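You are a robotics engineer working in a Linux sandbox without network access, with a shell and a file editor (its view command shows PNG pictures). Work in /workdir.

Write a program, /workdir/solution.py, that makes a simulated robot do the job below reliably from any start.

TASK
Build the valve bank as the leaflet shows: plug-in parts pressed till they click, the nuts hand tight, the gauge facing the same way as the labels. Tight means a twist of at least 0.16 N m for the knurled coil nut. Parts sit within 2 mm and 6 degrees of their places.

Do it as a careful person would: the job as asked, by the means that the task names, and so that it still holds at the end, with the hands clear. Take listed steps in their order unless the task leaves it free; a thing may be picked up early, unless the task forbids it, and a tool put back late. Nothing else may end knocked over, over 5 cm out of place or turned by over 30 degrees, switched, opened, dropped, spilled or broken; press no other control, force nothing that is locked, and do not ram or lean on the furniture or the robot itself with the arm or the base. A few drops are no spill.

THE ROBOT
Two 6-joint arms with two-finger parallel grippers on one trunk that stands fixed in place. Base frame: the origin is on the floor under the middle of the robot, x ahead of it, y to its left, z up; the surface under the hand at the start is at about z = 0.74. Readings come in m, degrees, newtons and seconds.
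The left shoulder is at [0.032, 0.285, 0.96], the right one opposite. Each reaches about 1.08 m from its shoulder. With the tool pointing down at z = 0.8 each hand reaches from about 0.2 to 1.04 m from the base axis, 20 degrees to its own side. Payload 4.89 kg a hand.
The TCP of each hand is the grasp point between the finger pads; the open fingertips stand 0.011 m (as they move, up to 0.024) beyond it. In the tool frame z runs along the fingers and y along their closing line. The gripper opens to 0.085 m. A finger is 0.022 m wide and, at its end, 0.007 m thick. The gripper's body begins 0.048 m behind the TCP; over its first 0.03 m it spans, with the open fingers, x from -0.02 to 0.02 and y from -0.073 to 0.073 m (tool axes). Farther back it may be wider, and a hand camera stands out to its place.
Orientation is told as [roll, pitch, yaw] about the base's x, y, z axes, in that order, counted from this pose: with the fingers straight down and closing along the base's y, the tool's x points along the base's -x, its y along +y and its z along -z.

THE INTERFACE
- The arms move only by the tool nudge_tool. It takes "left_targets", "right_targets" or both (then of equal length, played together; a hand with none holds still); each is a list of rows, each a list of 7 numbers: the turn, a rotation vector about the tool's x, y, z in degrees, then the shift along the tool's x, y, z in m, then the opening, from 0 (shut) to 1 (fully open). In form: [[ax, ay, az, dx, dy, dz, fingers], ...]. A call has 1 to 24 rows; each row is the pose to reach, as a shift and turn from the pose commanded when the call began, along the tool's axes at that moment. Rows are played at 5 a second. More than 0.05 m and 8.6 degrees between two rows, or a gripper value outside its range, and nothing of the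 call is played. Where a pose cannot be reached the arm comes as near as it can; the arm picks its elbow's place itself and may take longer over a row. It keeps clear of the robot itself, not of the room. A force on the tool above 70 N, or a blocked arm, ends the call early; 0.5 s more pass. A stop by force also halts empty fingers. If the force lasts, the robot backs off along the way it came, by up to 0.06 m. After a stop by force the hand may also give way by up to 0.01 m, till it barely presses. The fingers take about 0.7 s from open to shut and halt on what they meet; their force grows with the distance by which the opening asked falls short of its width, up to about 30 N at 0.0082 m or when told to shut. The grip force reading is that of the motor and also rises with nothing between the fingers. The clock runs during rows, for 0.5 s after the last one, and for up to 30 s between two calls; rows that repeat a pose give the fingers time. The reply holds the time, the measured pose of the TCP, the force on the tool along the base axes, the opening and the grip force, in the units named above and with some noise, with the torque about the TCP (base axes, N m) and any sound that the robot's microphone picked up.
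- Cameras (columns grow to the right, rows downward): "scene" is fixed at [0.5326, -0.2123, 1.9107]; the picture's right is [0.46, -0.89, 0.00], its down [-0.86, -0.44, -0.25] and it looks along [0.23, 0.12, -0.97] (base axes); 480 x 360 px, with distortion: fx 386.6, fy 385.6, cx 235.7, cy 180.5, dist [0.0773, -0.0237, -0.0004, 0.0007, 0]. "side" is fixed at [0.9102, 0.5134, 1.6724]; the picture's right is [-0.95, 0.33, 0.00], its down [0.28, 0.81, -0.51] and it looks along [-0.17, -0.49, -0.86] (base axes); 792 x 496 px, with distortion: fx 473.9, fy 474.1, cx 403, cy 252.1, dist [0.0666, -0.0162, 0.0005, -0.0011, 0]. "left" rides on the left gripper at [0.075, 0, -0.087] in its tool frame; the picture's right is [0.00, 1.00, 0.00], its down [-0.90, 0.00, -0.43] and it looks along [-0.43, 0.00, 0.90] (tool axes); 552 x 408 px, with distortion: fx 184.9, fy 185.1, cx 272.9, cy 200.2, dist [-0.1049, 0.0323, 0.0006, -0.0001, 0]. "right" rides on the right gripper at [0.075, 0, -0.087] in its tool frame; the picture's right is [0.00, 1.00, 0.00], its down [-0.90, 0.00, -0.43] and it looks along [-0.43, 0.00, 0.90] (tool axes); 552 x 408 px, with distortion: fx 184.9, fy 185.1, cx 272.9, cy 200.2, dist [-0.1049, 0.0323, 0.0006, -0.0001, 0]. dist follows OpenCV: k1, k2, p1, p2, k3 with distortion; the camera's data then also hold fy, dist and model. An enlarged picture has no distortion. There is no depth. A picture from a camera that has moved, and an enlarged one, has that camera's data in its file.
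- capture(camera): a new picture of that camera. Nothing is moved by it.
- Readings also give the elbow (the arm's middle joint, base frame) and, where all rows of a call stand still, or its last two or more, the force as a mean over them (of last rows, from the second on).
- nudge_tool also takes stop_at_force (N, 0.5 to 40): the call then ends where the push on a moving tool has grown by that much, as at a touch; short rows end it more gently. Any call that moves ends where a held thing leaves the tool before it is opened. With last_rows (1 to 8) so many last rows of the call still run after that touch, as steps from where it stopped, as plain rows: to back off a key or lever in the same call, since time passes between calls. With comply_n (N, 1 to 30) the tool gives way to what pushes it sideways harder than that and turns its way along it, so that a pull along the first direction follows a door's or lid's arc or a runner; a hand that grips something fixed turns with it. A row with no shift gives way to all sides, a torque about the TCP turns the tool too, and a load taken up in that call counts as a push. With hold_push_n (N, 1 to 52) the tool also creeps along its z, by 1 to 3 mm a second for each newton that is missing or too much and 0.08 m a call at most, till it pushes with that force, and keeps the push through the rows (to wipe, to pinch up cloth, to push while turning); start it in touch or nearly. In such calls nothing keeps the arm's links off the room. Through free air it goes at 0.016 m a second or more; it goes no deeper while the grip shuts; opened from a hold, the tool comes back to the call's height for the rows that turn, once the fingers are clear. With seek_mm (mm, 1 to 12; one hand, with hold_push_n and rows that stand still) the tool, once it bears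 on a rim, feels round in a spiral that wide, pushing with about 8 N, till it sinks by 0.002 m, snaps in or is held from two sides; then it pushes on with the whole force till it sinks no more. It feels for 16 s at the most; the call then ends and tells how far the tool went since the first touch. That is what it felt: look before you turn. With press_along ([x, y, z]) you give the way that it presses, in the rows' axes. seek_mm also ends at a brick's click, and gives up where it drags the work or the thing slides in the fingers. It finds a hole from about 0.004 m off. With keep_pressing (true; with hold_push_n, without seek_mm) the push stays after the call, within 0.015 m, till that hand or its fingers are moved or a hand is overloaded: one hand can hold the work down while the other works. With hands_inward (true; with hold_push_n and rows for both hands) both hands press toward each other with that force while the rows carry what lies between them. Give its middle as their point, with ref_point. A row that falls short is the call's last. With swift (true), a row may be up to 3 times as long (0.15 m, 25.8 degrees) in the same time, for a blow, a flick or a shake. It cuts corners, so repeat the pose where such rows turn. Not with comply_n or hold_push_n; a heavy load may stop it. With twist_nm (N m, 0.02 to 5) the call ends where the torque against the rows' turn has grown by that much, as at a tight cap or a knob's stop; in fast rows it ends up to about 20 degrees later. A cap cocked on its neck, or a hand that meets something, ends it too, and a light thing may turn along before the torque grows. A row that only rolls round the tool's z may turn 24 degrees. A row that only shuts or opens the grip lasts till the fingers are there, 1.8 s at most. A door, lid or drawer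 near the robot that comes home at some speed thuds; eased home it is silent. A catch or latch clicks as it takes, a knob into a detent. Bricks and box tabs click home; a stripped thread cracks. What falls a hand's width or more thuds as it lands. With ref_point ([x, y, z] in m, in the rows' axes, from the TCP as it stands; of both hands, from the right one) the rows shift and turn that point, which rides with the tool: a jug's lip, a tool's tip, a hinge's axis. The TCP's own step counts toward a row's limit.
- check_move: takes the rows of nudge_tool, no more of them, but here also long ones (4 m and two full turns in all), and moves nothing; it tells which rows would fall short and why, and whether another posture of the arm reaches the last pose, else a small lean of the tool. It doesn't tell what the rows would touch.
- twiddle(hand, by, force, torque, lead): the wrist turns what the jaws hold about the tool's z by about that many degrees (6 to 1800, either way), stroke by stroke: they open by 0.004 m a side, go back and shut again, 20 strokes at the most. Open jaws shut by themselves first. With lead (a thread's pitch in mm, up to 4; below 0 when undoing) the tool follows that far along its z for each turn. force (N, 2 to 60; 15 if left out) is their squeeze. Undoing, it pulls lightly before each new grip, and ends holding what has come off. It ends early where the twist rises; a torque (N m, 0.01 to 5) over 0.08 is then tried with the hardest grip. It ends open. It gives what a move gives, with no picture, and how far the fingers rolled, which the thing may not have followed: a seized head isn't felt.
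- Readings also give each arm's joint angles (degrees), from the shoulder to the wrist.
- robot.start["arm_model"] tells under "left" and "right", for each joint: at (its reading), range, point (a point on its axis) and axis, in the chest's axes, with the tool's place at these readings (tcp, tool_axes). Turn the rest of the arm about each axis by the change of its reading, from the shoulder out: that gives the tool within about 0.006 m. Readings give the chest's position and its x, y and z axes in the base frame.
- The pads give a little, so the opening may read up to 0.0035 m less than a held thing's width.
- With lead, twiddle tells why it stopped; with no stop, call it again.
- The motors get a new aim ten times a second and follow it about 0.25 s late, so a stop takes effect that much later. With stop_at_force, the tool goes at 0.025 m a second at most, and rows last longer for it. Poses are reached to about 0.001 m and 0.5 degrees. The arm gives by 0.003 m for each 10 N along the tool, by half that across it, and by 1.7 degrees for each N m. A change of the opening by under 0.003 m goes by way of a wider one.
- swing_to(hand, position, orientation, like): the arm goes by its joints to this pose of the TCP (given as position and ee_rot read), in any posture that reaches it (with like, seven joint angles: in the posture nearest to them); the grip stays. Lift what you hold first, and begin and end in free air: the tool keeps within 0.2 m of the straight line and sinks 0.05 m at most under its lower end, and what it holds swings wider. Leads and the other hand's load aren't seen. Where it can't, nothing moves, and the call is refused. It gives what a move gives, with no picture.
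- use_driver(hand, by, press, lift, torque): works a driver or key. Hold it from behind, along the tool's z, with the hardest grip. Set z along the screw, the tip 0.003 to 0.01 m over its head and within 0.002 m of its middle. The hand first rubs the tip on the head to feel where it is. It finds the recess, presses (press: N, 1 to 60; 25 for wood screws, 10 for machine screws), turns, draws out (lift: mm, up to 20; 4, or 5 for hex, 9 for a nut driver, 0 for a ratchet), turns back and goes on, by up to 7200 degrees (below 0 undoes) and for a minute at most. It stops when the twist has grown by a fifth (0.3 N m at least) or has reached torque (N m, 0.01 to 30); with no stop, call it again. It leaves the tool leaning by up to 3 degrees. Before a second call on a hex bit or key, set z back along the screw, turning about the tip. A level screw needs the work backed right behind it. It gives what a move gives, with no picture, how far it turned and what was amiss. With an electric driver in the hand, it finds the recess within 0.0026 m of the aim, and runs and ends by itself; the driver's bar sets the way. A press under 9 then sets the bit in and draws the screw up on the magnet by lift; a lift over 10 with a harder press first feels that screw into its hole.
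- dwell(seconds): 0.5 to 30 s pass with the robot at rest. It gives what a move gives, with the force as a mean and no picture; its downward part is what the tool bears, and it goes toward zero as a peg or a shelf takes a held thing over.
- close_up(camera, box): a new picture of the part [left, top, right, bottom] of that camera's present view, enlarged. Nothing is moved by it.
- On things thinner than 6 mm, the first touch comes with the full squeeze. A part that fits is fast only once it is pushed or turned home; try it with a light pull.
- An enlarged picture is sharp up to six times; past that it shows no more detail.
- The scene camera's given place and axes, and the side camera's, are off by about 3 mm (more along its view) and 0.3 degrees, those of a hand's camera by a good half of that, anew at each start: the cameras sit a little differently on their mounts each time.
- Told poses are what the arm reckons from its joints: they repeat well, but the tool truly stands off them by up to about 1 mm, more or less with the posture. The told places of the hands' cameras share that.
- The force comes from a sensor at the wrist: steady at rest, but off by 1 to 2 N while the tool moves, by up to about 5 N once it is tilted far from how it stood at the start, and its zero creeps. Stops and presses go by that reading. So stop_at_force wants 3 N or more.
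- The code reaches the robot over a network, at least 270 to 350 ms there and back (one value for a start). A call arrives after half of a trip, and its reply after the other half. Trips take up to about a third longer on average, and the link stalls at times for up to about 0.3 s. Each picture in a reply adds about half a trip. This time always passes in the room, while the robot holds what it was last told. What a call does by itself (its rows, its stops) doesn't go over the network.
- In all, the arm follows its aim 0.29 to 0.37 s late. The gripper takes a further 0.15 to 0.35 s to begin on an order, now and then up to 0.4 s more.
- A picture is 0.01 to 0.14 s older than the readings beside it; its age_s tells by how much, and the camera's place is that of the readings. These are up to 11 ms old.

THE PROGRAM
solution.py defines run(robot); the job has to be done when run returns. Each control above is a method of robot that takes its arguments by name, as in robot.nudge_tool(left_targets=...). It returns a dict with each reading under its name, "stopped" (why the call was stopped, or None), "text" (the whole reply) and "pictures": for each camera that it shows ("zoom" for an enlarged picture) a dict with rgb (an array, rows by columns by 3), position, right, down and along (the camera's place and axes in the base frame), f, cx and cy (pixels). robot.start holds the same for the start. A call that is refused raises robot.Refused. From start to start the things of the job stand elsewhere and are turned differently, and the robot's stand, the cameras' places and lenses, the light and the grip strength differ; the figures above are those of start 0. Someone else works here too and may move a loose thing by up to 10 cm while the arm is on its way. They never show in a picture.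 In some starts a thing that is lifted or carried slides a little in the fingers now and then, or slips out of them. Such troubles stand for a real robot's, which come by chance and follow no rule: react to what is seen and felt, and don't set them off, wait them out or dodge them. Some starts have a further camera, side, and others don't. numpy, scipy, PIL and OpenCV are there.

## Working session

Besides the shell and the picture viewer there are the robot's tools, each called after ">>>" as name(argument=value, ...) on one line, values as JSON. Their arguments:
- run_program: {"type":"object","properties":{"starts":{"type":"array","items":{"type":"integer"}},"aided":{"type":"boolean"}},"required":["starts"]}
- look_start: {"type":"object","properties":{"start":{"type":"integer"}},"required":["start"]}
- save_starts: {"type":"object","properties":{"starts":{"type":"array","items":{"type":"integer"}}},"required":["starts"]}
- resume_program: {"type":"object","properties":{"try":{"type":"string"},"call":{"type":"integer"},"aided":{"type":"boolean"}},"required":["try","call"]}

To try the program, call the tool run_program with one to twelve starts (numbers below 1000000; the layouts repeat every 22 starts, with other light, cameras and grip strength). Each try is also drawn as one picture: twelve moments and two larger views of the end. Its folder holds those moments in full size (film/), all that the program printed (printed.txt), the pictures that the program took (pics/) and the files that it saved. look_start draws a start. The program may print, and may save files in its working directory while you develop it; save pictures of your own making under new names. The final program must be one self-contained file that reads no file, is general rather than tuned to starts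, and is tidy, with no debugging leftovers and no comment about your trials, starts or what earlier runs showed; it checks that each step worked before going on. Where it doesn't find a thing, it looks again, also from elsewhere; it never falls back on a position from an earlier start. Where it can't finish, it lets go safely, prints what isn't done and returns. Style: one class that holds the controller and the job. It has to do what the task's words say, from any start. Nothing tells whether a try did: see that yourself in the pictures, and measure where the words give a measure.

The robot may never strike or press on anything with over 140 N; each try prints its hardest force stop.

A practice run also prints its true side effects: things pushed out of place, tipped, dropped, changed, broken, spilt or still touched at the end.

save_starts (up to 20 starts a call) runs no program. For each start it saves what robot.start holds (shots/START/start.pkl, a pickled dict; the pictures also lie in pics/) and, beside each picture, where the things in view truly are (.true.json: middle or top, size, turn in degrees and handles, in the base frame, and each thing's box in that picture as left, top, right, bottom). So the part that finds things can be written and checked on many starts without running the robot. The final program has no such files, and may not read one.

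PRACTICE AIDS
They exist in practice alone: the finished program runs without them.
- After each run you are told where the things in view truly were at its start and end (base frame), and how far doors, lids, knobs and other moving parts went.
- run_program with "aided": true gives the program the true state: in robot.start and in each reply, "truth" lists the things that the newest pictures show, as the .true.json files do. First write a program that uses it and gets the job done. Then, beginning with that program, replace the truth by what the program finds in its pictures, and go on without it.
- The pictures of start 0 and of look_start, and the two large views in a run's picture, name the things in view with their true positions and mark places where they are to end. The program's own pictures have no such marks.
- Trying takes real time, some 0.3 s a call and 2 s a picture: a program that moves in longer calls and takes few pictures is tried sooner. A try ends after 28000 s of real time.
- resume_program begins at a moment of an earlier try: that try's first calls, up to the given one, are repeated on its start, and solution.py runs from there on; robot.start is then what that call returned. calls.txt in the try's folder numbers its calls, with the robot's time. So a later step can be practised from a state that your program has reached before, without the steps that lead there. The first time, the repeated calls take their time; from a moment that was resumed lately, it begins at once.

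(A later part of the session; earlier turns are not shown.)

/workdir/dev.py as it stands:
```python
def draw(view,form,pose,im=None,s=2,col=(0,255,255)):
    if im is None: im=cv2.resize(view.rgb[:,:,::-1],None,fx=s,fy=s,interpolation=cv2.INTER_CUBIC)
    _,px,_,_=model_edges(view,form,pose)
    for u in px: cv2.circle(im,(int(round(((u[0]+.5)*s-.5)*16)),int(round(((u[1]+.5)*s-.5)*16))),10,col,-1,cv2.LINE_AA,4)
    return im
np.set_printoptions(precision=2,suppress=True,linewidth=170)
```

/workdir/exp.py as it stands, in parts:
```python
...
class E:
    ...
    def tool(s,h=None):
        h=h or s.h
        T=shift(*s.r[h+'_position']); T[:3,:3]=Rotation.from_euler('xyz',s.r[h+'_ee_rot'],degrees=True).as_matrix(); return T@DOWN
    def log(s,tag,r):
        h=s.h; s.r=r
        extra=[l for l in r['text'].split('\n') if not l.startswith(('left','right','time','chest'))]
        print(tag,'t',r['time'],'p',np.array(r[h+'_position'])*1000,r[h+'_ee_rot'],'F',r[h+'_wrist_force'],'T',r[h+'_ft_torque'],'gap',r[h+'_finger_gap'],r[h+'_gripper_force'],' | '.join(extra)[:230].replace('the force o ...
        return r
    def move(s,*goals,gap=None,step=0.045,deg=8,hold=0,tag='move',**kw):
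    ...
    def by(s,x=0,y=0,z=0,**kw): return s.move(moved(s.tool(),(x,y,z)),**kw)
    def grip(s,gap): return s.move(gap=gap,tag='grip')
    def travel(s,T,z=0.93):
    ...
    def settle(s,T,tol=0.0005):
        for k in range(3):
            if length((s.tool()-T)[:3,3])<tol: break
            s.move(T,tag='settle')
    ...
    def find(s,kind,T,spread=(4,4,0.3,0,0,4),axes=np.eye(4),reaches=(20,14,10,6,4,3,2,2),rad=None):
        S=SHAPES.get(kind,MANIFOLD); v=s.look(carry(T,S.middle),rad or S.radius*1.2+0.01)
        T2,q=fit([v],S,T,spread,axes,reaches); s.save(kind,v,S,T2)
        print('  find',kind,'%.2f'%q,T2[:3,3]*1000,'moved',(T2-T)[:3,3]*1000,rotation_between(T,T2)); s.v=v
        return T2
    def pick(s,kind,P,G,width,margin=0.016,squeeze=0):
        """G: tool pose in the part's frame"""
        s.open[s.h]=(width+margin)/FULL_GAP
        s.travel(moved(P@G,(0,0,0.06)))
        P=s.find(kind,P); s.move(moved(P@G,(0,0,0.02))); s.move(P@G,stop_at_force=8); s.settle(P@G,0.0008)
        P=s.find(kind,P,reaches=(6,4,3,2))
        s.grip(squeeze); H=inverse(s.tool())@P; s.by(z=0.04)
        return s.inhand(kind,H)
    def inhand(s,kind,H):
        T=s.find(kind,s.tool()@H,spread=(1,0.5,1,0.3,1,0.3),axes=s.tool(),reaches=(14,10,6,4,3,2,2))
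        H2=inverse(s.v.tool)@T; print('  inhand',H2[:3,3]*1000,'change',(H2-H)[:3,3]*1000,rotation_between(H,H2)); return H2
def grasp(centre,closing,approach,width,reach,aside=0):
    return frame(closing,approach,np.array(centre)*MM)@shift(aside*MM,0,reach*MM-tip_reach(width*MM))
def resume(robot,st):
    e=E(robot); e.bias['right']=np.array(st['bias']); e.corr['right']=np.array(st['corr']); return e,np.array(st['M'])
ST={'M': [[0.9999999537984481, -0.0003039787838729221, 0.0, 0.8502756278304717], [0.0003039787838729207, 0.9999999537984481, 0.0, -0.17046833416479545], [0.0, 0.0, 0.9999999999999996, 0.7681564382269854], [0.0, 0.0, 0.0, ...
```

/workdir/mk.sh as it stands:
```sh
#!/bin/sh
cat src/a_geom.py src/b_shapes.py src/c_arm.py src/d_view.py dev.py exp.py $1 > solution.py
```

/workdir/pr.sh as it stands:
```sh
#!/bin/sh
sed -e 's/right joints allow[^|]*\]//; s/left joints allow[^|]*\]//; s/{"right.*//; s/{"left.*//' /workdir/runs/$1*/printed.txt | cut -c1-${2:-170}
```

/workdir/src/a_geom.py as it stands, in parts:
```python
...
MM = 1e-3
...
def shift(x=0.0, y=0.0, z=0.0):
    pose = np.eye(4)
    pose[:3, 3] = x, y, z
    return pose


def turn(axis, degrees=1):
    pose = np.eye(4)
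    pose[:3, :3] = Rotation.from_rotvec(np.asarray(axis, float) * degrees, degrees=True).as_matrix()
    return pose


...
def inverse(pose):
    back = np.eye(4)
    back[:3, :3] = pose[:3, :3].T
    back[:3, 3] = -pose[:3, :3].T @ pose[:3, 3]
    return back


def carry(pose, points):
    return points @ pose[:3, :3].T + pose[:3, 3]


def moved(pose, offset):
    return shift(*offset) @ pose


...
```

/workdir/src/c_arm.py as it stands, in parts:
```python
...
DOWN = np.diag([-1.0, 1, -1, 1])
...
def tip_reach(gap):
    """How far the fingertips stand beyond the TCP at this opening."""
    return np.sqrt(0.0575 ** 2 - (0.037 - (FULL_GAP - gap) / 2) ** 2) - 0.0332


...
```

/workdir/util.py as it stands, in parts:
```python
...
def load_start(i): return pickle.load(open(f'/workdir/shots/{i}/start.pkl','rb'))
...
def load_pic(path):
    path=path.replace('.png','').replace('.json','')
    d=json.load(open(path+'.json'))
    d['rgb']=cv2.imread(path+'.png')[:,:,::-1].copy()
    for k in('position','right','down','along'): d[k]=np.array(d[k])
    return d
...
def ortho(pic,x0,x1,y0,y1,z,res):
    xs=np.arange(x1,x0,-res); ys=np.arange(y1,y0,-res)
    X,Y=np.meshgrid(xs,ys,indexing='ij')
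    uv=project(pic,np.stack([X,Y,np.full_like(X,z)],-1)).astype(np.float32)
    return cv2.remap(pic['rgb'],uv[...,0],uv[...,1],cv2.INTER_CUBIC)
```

View /workdir/start0/pics/000_scene.png

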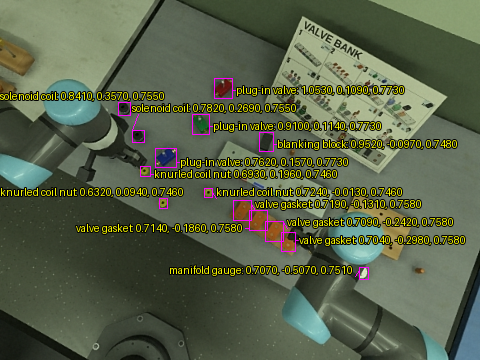

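View /workdir/runs/009_start4/film.png

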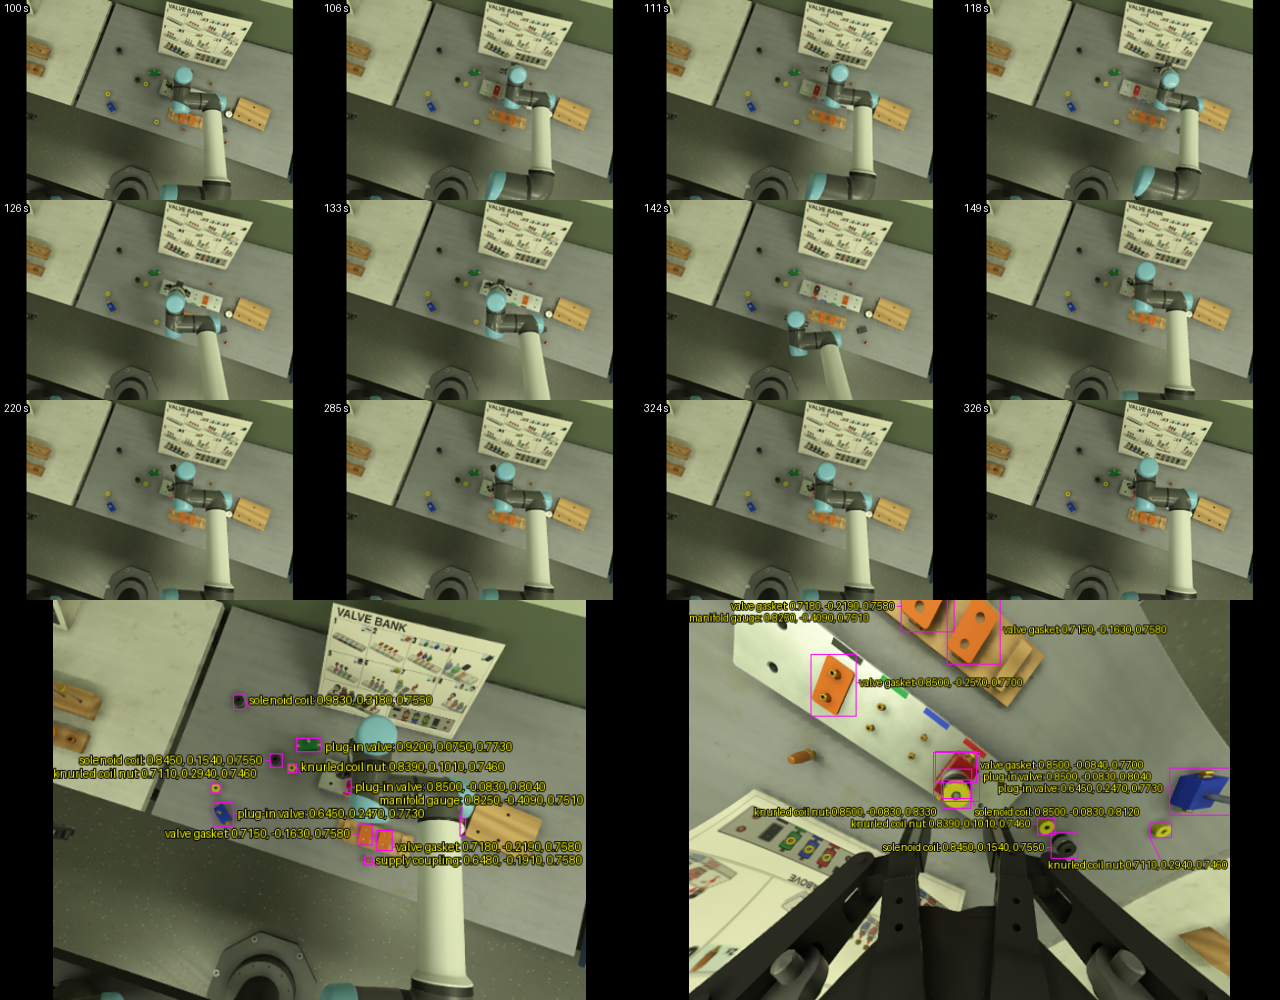

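```bash
cd /workdir && ls shots/4/pics; cat shots/4/pics/000_scene.true.json | head -c 1500; python3 - <<'E'
from util import *
s=load_start(4)
p=s['pictures']
ims=[]
for c in p:
    if c in('scene','side'):
        pic=dict(p[c]); 
        for k in('position','right','down','along'): pic[k]=np.array(pic[k])
        ims.append(ortho(pic,0.55,1.15,-0.8,0.5,0.75,0.001))
cv2.imwrite('v.png',np.vstack(ims)[:,:,::-1])
E
```

```text
000_left.json
000_left.png
000_left.true.json
000_right.json
000_right.png
000_right.true.json
000_scene.json
000_scene.png
000_scene.true.json
000_side.json
000_side.png
000_side.true.json
{"time_s": 0.0, "things": [{"name": "valve gasket", "centre": [0.713, -0.107, 0.758], "size": [0.032, 0.054, 0.003], "yaw": -88.0, "tilt": 0, "foot_top_z": [0.757, 0.76], "box": [257, 197, 271, 215]}, {"name": "valve gasket", "centre": [0.715, -0.163, 0.758], "size": [0.032, 0.054, 0.003], "yaw": -88.0, "tilt": 0, "foot_top_z": [0.757, 0.76], "box": [274, 202, 287, 220]}, {"name": "valve gasket", "centre": [0.718, -0.219, 0.758], "size": [0.032, 0.054, 0.003], "yaw": -88.0, "tilt": 0, "foot_top_z": [0.757, 0.76], "box": [291, 207, 305, 225]}, {"name": "valve gasket", "centre": [0.72, -0.275, 0.758], "size": [0.032, 0.054, 0.003], "yaw": -88.0, "tilt": 0, "foot_top_z": [0.757, 0.76], "box": [308, 211, 322, 230]}, {"name": "solenoid coil", "centre": [0.983, 0.318, 0.755], "size": [0.032, 0.032, 0.03], "yaw": -127.0, "tilt": 0, "foot_top_z": [0.74, 0.77], "box": [162, 85, 173, 98]}, {"name": "solenoid coil", "centre": [0.845, 0.154, 0.755], "size": [0.032, 0.032, 0.03], "yaw": 24.0, "tilt": 0, "foot_top_z": [0.74, 0.77], "box": [195, 138, 206, 150]}, {"name": "solenoid coil", "centre": [0.982, -0.127, 0.755], "size": [0.032, 0.032, 0.03], "yaw": -5.0, "tilt": 0, "foot_top_z":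 [0.74, 0.77], "box": [288, 125, 299, 137]}, {"name": "plug-in valve", "centre": [0.657, 0.041, 0.773], "size": [0.03, 0.072, 0.067], "yaw": -102.0, "tilt": 0, "foot_top_z": [0.74, 0.807], "box": [206, 199, 223, 219]}, {"name": "plug-in valve", "centre": [0.645, 0.247, 0.773], "size": [0.03, 0.072, 0.067], "
```

```bash
cd /workdir && python3 - <<'E'
from util import *
ims=[]
for f in ['shots/4/pics/000_scene','shots/4/pics/000_side']:
    pic=load_pic(f)
    im=ortho(pic,0.58,1.1,-0.7,0.1,0.765,0.0005)[:,:,::-1].copy()
    for x in np.arange(0.6,1.1,0.05): cv2.line(im,(0,int((1.1-x)/0.0005)),(1600,int((1.1-x)/0.0005)),(255,255,0),1); cv2.putText(im,'%.2f'%x,(0,int((1.1-x)/0.0005)),0,0.6,(0,255,255),2)
    for y in np.arange(-0.7,0.1,0.05): cv2.line(im,(int((0.1-y)/0.0005),0),(int((0.1-y)/0.0005),1100),(255,255,0),1); cv2.putText(im,'%.2f'%y,(int((0.1-y)/0.0005),20),0,0.6,(0,255,255),2)
    ims.append(im)
cv2.imwrite('v.png',ims[1])
E
```

```text
(no output)
```

View /workdir/v.png

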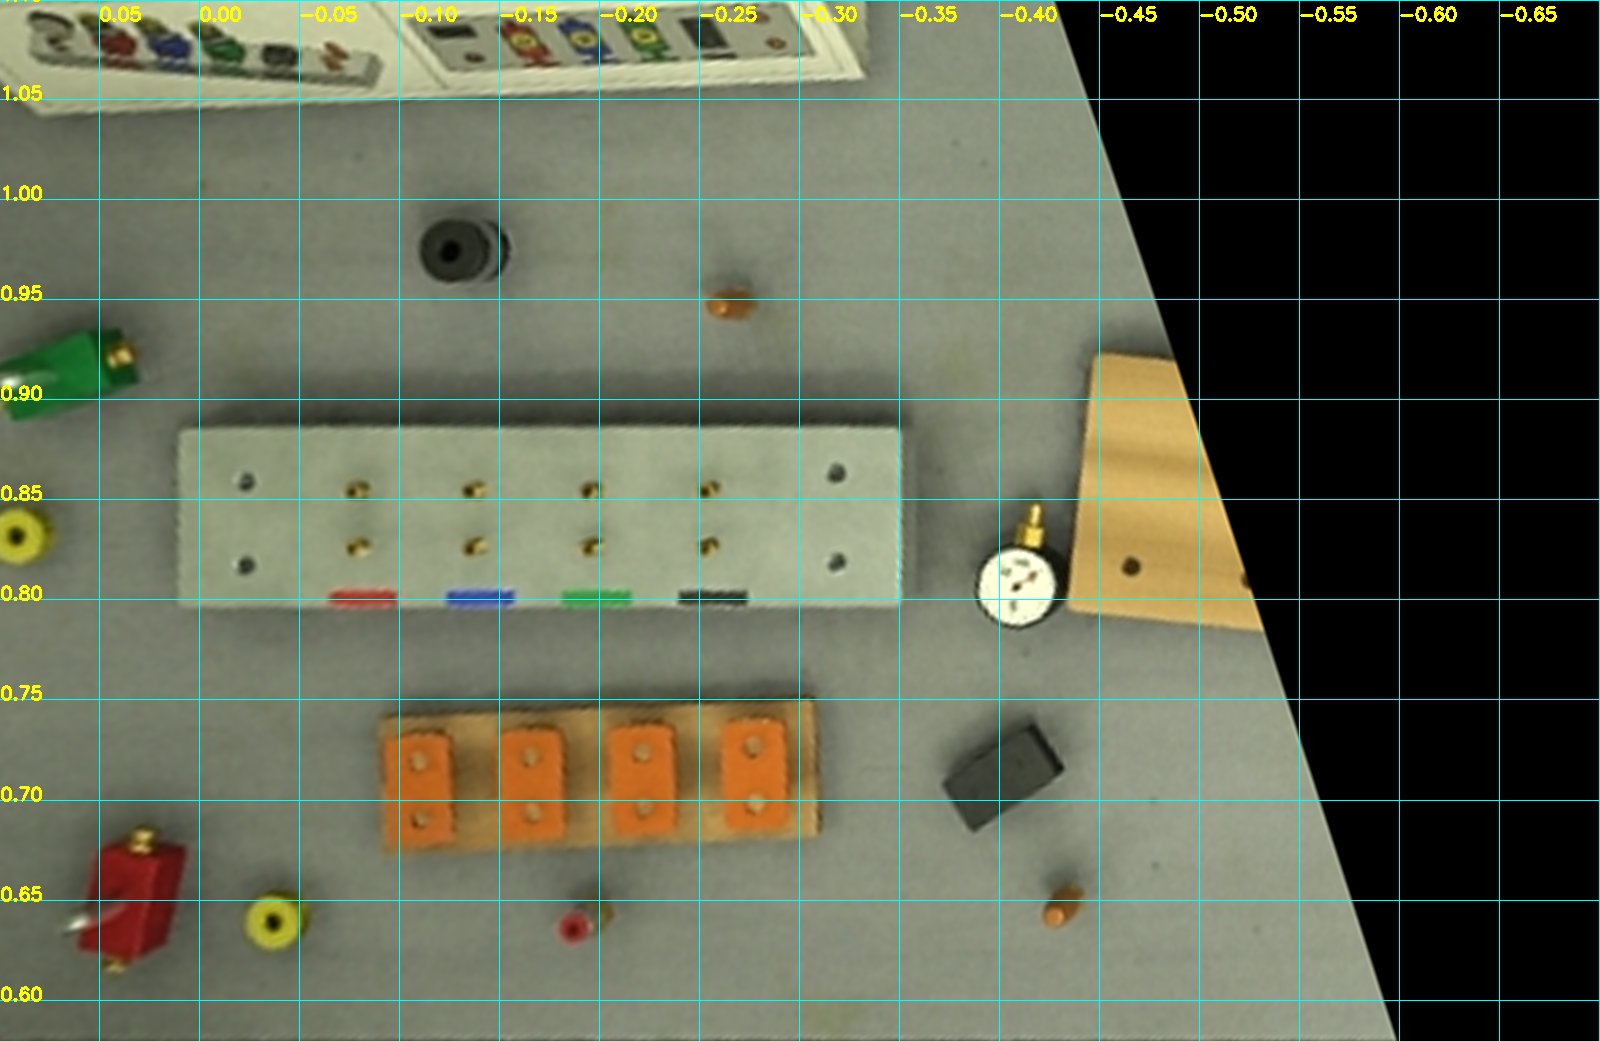

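```bash
cd /workdir && python3 - <<'E'
from util import *
s=load_start(4)
import pprint
pprint.pprint(s['arm_model'],width=200)
print(s['text'])
E
./pr.sh 009 260 | tail -22; grep -h -o "right joints allow[^|]*" runs/00[6-9]*/printed.txt | head -3
```

```text
{'left': {'at': [-3.54, 8.3, 0.0, 96.55, 104.93, 89.97, -3.56],
          'axis': [[0.0, 0.0, -1.0], [-0.0617, 0.9981, 0.0], [0.0, 0.0, 0.0], [-0.0617, 0.9981, 0.0], [0.0617, -0.9981, 0.0], [0.9981, 0.0617, 0.0014], [-0.0014, 0.0004, 1.0]],
          'point': [[0.06, 0.42, 0.0], [0.0685, 0.2823, 0.0], [0.0685, 0.2823, 0.0], [0.1216, 0.4168, 0.4206], [0.4998, 0.4402, 0.3201], [0.5077, 0.3134, 0.3201], [0.6076, 0.3196, 0.2202]],
          'range': [[-170.0, 170.0], [-95.0, 112.0], [0.0, 0.0], [2.0, 164.0], [-66.0, 273.0], [-170.0, 170.0], [-175.0, 175.0]],
          'slides': [False, False, False, False, False, False, False],
          'tcp': [0.6078, 0.3195, 0.0782],
          'tool_axes': [[-1.0, 0.0003, -0.0014], [0.0003, 1.0, -0.0004], [0.0014, -0.0004, -1.0]]},
 'right': {'at': [8.3, 8.04, 0.0, 88.4, 96.46, 89.99, 8.34],
           'axis': [[0.0, 0.0, 1.0], [-0.1443, 0.9895, 0.0], [0.0, 0.0, 0.0], [-0.1443, 0.9895, 0.0], [0.1443, -0.9895, 0.0], [-0.9895, -0.1443, -0.0004], [0.0003, 0.0002, -1.0]],
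           'point': [[0.06, -0.42, 0.0], [0.0401, -0.2834, 0.0], [0.0401, -0.2834, 0.0], [0.1178, -0.4045, 0.4208], [0.5032, -0.3483, 0.3769], [0.4849, -0.2226, 0.3769], [0.5839, -0.2082, 0.2769]],
           'range': [[-170.0, 170.0], [-95.0, 112.0], [0.0, 0.0], [2.0, 164.0], [-66.0, 273.0], [-170.0, 170.0], [-175.0, 175.0]],
           'slides': [False, False, False, False, False, False, False],
           'tcp': [0.584, -0.2081, 0.1349],
           'tool_axes': [[-1.0, 0.0007, -0.0003], [0.0007, 1.0, 0.0002], [0.0003, 0.0002, -1.0]]}}
time: 0.0
left_position: [0.608, 0.3194, 1.0381]
left_ee_rot: [0.0, -0.1, 0.0]
left_wrist_force: [0.0, 0.0, 0.0]
left_ft_torque: [0.0, 0.0, 0.0]
left_finger_gap: 0.0853
left_gripper_force: 0.0
left_joint angles: [-3.5, 8.3, 0.0, 96.6, 104.9, 90.0, -3.6]
left_elbow: [0.1219, 0.417, 1.3811]
right_position: [0.584, -0.2084, 1.0948]
right_ee_rot: [0.0, 0.0, -0.1]
right_wrist_force: [0.0, 0.0, 0.0]
right_ft_torque: [0.0, 0.0, 0.0]
right_finger_gap: 0.0853
right_gripper_force: 0.1
right_joint angles: [8.3, 8.0, 0.0, 88.4, 96.5, 90.0, 8.3]
right_elbow: [0.118, -0.4052, 1.3811]
chest position: [0.0001, 0.0001, 0.9599]
chest axes: [[1.0, -0.0004, 0.0], [0.0004, 1.0, 0.0], [0.0, 0.0, 1.0]]
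  find nut 0.61 [644.89 -28.94 740.16] moved [-0.26  0.12  0.1 ] [0.   0.   0.21]
grip t 143.7 p [645.3 -29.4 766. ] [-0.2, 0.0, 1.1] F [0.2, 0.0, -0.1] T [0.0, 0.02, 0.02] gap 0.026 21.5  
move t 144.9 p [645.4 -29.5 805.9] [-0.2, 0.0, 1.1] F [-0.2, -0.1, -0.4] T [0.01, -0.01, 0.0] gap 0.026 21.8  
  find nut 0.80 [644.32 -29.19 781.64] moved [-0.67 -0.15  1.57] [-0.01  0.24 -0.  ]
  inhand [ 1.14  0.08 24.84] change [ 0.74 -0.48 -0.99] [ 0.03  0.2  -0.04]
travel t 149.0 p [850.8 -84.  871.8] [0.0, -0.4, -0.1] F [-0.2, -0.3, -0.3] T [0.05, -0.05, 0.03] gap 0.026 21.6  
  find nut 0.82 [849.18 -83.65 847.76] moved [-0.66  0.27  0.81] [-0.01  0.54 -0.  ]
  inhand [ 1.59  0.07 24.25] change [ 0.45 -0.01 -0.59] [0.04 0.51 0.04]
settle t 150.7 p [851.8 -83.4 866.4] [-0.1, 0.0, -0.1] F [0.0, 0.1, -0.1] T [-0.02, 0.0, 0.03] gap 0.026 22.0  
seat tool z [851.3  -83.47 852.01]
move t 152.2 p [851.2 -83.8 860.4] [-0.1, 0.0, -0.1] F [0.3, 0.2, 0.6] T [0.0, 0.01, 0.01] gap 0.026 22.0 stopped in row 1 (right hand): FORCE 
time: 220.3 66.3879451751709
twiddle t 220.3 p [850.4 -83.7 859.2] [-0.7, -0.5, -139.8] F [0.0, -0.6, -0.4] T [0.08, 0.0, 0.0] gap 0.0388 0.0 fingers rolled: 1040.0 | strokes: 7 {'fingers rolled': 1040.0, 'strokes': 7}
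  find nut 0.83 [851.37 -82.49 833.21] moved [1.12 0.98 6.06] [0. 0. 0.]
time: 285.4 70.85597968101501
twiddle t 285.4 p [850.  -83.5 856.6] [-0.6, -0.3, -139.1] F [0.0, -0.6, -0.6] T [0.08, 0.02, 0.03] gap 0.0388 0.1 fingers rolled: 900.0 | strokes: 6 {'fingers rolled': 900.0, 'strokes': 6}
  find nut 0.82 [851.47 -82.31 830.22] moved [1.22 1.16 3.06] [0. 0. 0.]
time: 323.9 37.907735109329224
twiddle t 323.9 p [850.1 -83.9 856.4] [0.7, -0.1, 36.9] F [-0.2, -0.8, -0.7] T [0.11, -0.03, 0.01] gap 0.0388 0.1 fingers rolled: 224.0 | strokes: 4 | stopped: the twist at the wrist rose to the torque asked for {'fingers rolled': 224.0, 'strokes': 4}
  find nut 0.82 [849.61 -83.75 828.99] moved [-0.64 -0.28  1.83] [0. 0. 0.]
move t 325.7 p [850.4 -83.9 907. ] [0.6, -0.1, 36.9] F [0.1, -0.5, -0.8] T [0.07, 0.02, -0.01] gap 0.0388 0.0  
  find nut 0.56 [850.17 -83.58 828.81] moved [-0.08 -0.11  1.66] [0. 0. 0.]
right joints allow a turn about the tool's z of: [160.0, -180.0] {"right joints allow a turn about the tool's z of": [160.0, -180.0]}
right joints allow a turn about the tool's z of: [160.0, -180.0] {"right joints allow a turn about the tool's z of": [160.0, -180.0]}
right joints allow a turn about the tool's z of: [160.0, -180.0] {"right joints allow a turn about the tool's z of": [160.0, -180.0]}
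```

```bash
cd /workdir && cat > e3.py <<'E'
def press(e,n=14,lim=40):
    for k in range(n):
        e.by(z=-0.0015,hold=2)
        if e.r['right_wrist_force'][2]>lim or e.r.get('heard'): break
    e.by(z=0.0003*max(0,e.r['right_wrist_force'][2]-2),hold=2)
def run(robot):
    e,M=resume(robot,ST)
    e.open['right']=0.5
    seat=M@shift(0,0.087,0.059)
    G=seat@grasp((0,0,6),Y,-Z,25.5,4.5)
    e.travel(G,0.88); e.settle(G,0.0008); e.log('dwell',robot.dwell(seconds=0.6)); e.grip(0); e.log('dwell',robot.dwell(seconds=0.6))
    for k in range(8): e.move(e.tool()@turn(Z,1.5),hold=2,tag='tighten')
    for k in range(12): e.move(e.tool()@turn(Z,-1.5),hold=2,tag='loosen')
    e.move(e.tool()@turn(Z,40),twist_nm=0.18,deg=2,tag='twist'); e.log('dwell',robot.dwell(seconds=0.6))
    e.grip(0.04); e.by(z=0.05)
    H=e.pick('blanking block',shift(0.717,-0.396,0.74)@turn(Z,-57),grasp((0,0,9),Y,-Z,30,5),0.03)
    seat=M@shift(0,-0.087,0.003)
    e.travel(moved(seat,(0,0,0.02))@inverse(H),0.88); e.inhand('blanking block',H)
    e.settle(moved(seat,(0,0,0.013))@inverse(H),0.0008); print('seat tool z',(seat@inverse(H))[:3,3]*1000)
    e.move(moved(seat,(0,0,-0.002))@inverse(H),stop_at_force=4)
    press(e); e.inhand('blanking block',H)
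    e.grip(0.042); e.by(z=0.06); e.find('blanking block',seat,spread=(2,2,4,0,0,3))
    for kind,P,port,w,z,reach in(('silencer',shift(0.657,-0.428,0.74),(-22,-148),14.9,26,7),('coupling',shift(0.648,-0.191,0.74),(-24,146),14.3,27,6)):
        e.open['right']=1
        e.travel(moved(DOWN,P[:3,3]+(0,0,0.09)),0.88); P=e.find(kind,P,spread=(8,8,0.3,0,0,0),reaches=(40,30,20,14,10,6,4,3,2,2),rad=0.05)
        H=e.pick(kind,P,grasp((0,0,z),Y,-Z,w,reach),w/1000,margin=0.024)
        seat=M@shift(port[0]*MM,port[1]*MM,-0.011)
        e.travel(moved(seat,(0,0,0.02))@inverse(H),0.88); e.inhand(kind,H)
        e.settle(moved(seat,(0,0,0.015))@inverse(H),0.0008); print('seat tool z',(seat@inverse(H))[:3,3]*1000)
        e.move(moved(seat,(0,0,-0.002))@inverse(H),stop_at_force=4)
        e.move(e.tool()@turn(Z,10),deg=2,hold=2,tag='turn'); e.move(e.tool()@turn(Z,-10),deg=2,hold=2,tag='turn')
        press(e); e.inhand(kind,H)
        e.move(e.tool()@turn(Z,6),deg=2,hold=2,tag='turn'); e.move(e.tool()@turn(Z,-6),deg=2,hold=2,tag='turn')
        e.grip(0.03); e.by(z=0.05); e.find(kind,seat,spread=(0.5,0.5,4,0,0,0))
        if kind=='coupling':
            e.grip(0); top=carry(seat,np.array([0,0,0.0357]))
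            T=moved(DOWN,top+(0,0,tip_reach(0)+0.008)); e.move(T); print('top tool z',top[2]+tip_reach(0))
            e.move(moved(T,(0,0,-0.012)),stop_at_force=4); e.move(hold=6,hold_push_n=30,tag='push'); e.by(z=0.05)
E
./mk.sh e3.py
```

```text
(no output)
```

>>> resume_program(try="009_start4", call=112)

```text
start 4: the program ran to its end; ended at 517 s after 121 calls; force stops 0; side effects: none; picture: runs/010_start4/film.png
truly, at the start (base frame, m): valve gasket middle [0.713, -0.107, 0.758], turned -88.0 degrees; valve gasket middle [0.715, -0.163, 0.758], turned -88.0 degrees; valve gasket middle [0.718, -0.219, 0.758], turned -88.0 degrees; valve gasket middle [0.72, -0.275, 0.758], turned -88.0 degrees; solenoid coil middle [0.983, 0.318, 0.755], turned -127.0 degrees; solenoid coil middle [0.845, 0.154, 0.755], turned 24.0 degrees; solenoid coil middle [0.982, -0.127, 0.755], turned -5.0 degrees; plug-in valve middle [0.657, 0.041, 0.773], turned -102.0 degrees; plug-in valve middle [0.645, 0.247, 0.773], turned -41.0 degrees; plug-in valve middle [0.92, 0.075, 0.773], turned 21.0 degrees; knurled coil nut middle [0.711, 0.294, 0.746], turned 106.0 degrees; knurled coil nut middle [0.839, 0.101, 0.746], turned 96.0 degrees; knurled coil nut middle [0.644, -0.029, 0.746], turned -37.0 degrees; blanking block middle [0.717, -0.396, 0.748], turned -147.0 degrees; manifold gauge middle [0.825, -0.409, 0.751], turned 80.0 degrees; supply coupling middle [0.648, -0.191, 0.758], turned -158.0 degrees
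truly, at the end (base frame, m): valve gasket middle [0.85, -0.084, 0.77], turned -90.0 degrees; valve gasket middle [0.715, -0.163, 0.758], turned -88.0 degrees; valve gasket middle [0.718, -0.219, 0.758], turned -88.0 degrees; valve gasket middle [0.85, -0.257, 0.77], turned -90.0 degrees; solenoid coil middle [0.983, 0.318, 0.755], turned -127.0 degrees; solenoid coil middle [0.845, 0.154, 0.755], turned 24.0 degrees; solenoid coil middle [0.85, -0.083, 0.812], turned -56.0 degrees; plug-in valve middle [0.85, -0.083, 0.804], turned -90.0 degrees; plug-in valve middle [0.645, 0.247, 0.773], turned -41.0 degrees; plug-in valve middle [0.92, 0.075, 0.773], turned 21.0 degrees; knurled coil nut middle [0.711, 0.294, 0.746], turned 106.0 degrees; knurled coil nut middle [0.839, 0.101, 0.746], turned 96.0 degrees; knurled coil nut middle [0.85, -0.083, 0.833], turned -44.0 degrees; blanking block middle [0.85, -0.257, 0.779], turned -90.0 degrees; manifold gauge middle [0.825, -0.409, 0.751], turned 80.0 degrees; supply coupling middle [0.826, -0.024, 0.775], turned -163.0 degrees
0148 21.2 stopped in row 1 (right hand): FORCE 
turn t 485.0 p [826.7 -24.6 809.1] [-0.3, -0.2, -11.9] F [0.1, -0.6, -0.8] T [0.05, 0.03, 0.02] gap 0.0148 22.0  
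turn t 487.6 p [826.7 -24.6 809. ] [-0.3, -0.2, -2.1] F [0.5, -0.5, -1.0] T [0.09, 0.08, 0.01] gap 0.0148 21.9  
move t 489.2 p [826.7 -24.6 808.9] [-0.3, -0.2, -2.0] F [0.5, -0.5, 1.6] T [0.05, 0.07, 0.01] gap 0.0148 21.3  
move t 490.8 p [826.5 -24.5 808.3] [-0.3, -0.3, -2.0] F [0.2, -0.5, 3.3] T [0.04, 0.08, 0.02] gap 0.0148 21.9  
move t 492.4 p [826.5 -24.5 807.8] [-0.3, -0.3, -2.0] F [-0.2, -0.5, 4.7] T [0.01, 0.09, 0.02] gap 0.0148 21.8  
move t 494.0 p [826.5 -24.5 807.1] [-0.3, -0.3, -2.0] F [-0.7, -0.8, 6.1] T [0.02, 0.1, 0.02] gap 0.0148 21.8  
move t 495.6 p [826.6 -24.5 806.6] [-0.3, -0.3, -2.0] F [-1.0, -0.9, 8.0] T [0.0, 0.14, 0.02] gap 0.0148 21.7  
move t 497.1 p [827.  -24.3 805.8] [-0.3, -0.3, -2.0] F [-1.0, -0.8, 9.5] T [-0.01, 0.12, 0.03] gap 0.0148 21.5  
move t 498.7 p [826.7 -24.4 803.1] [-0.2, -0.5, -2.1] F [0.9, -0.6, 7.4] T [0.09, 0.06, 0.02] gap 0.0148 21.9 heard: snap {'heard': 'snap'}
move t 500.3 p [826.9 -24.3 803.1] [-0.3, -0.3, -2.0] F [-0.6, -1.1, 5.8] T [0.05, 0.1, 0.03] gap 0.0148 21.5  
  find coupling 0.70 [827.   -24.26 757.82] moved [ 0.09  0.07 -0.02] [-0.01  0.53  0.01]
  inhand [ 0.25  0.28 45.34] change [0.03 0.08 0.08] [ 0.    0.48 -0.06]
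turn t 503.1 p [826.8 -24.4 802.8] [-0.3, -0.3, -7.8] F [2.0, 0.2, 3.4] T [0.04, 0.0, 0.05] gap 0.0148 21.7  
turn t 505.3 p [826.8 -24.3 802.3] [-0.4, 0.0, -1.9] F [0.3, -0.3, 3.4] T [0.05, 0.03, 0.01] gap 0.0148 21.4  
grip t 507.3 p [826.8 -24.3 802.3] [-0.4, 0.0, -1.9] F [0.1, -0.6, -0.9] T [0.07, 0.01, 0.02] gap 0.0295 0.0  
move t 508.7 p [826.2 -24.5 850. ] [-0.4, 0.0, -1.9] F [-0.1, -0.5, -1.2] T [0.06, 0.01, -0.01] gap 0.0295 0.1  
  find coupling 0.60 [826.58 -24.32 758.26] moved [0.35 0.16 1.1 ] [0. 0. 0.]
grip t 510.8 p [826.2 -24.5 850.3] [-0.4, 0.0, -1.9] F [0.3, -0.7, -1.3] T [0.08, 0.06, 0.0] gap 0.0 18.1  
move t 512.0 p [826.5 -24.4 825. ] [-0.2, -0.1, -0.1] F [0.4, -0.4, -0.4] T [0.05, 0.04, 0.04] gap 0.0 17.7  
top tool z 0.8168781779768391
move t 513.6 p [826.  -24.2 817.1] [0.2, -0.1, -0.1] F [0.3, 0.0, 0.4] T [0.01, 0.04, 0.03] gap 0.0 18.1 stopped in row 1 (right hand): FORCE 
push t 515.9 p [826.2 -24.1 816.7] [0.2, -0.3, -0.1] F [-7.6, -4.1, 31.2] T [-0.02, 0.29, 0.03] gap 0.0 12.3  
move t 517.3 p [826.1 -24.4 848.9] [0.2, -0.1, -0.1] F [-0.1, -0.5, -0.9] T [0.07, 0.01, 0.01] gap 0.0 17.9
```

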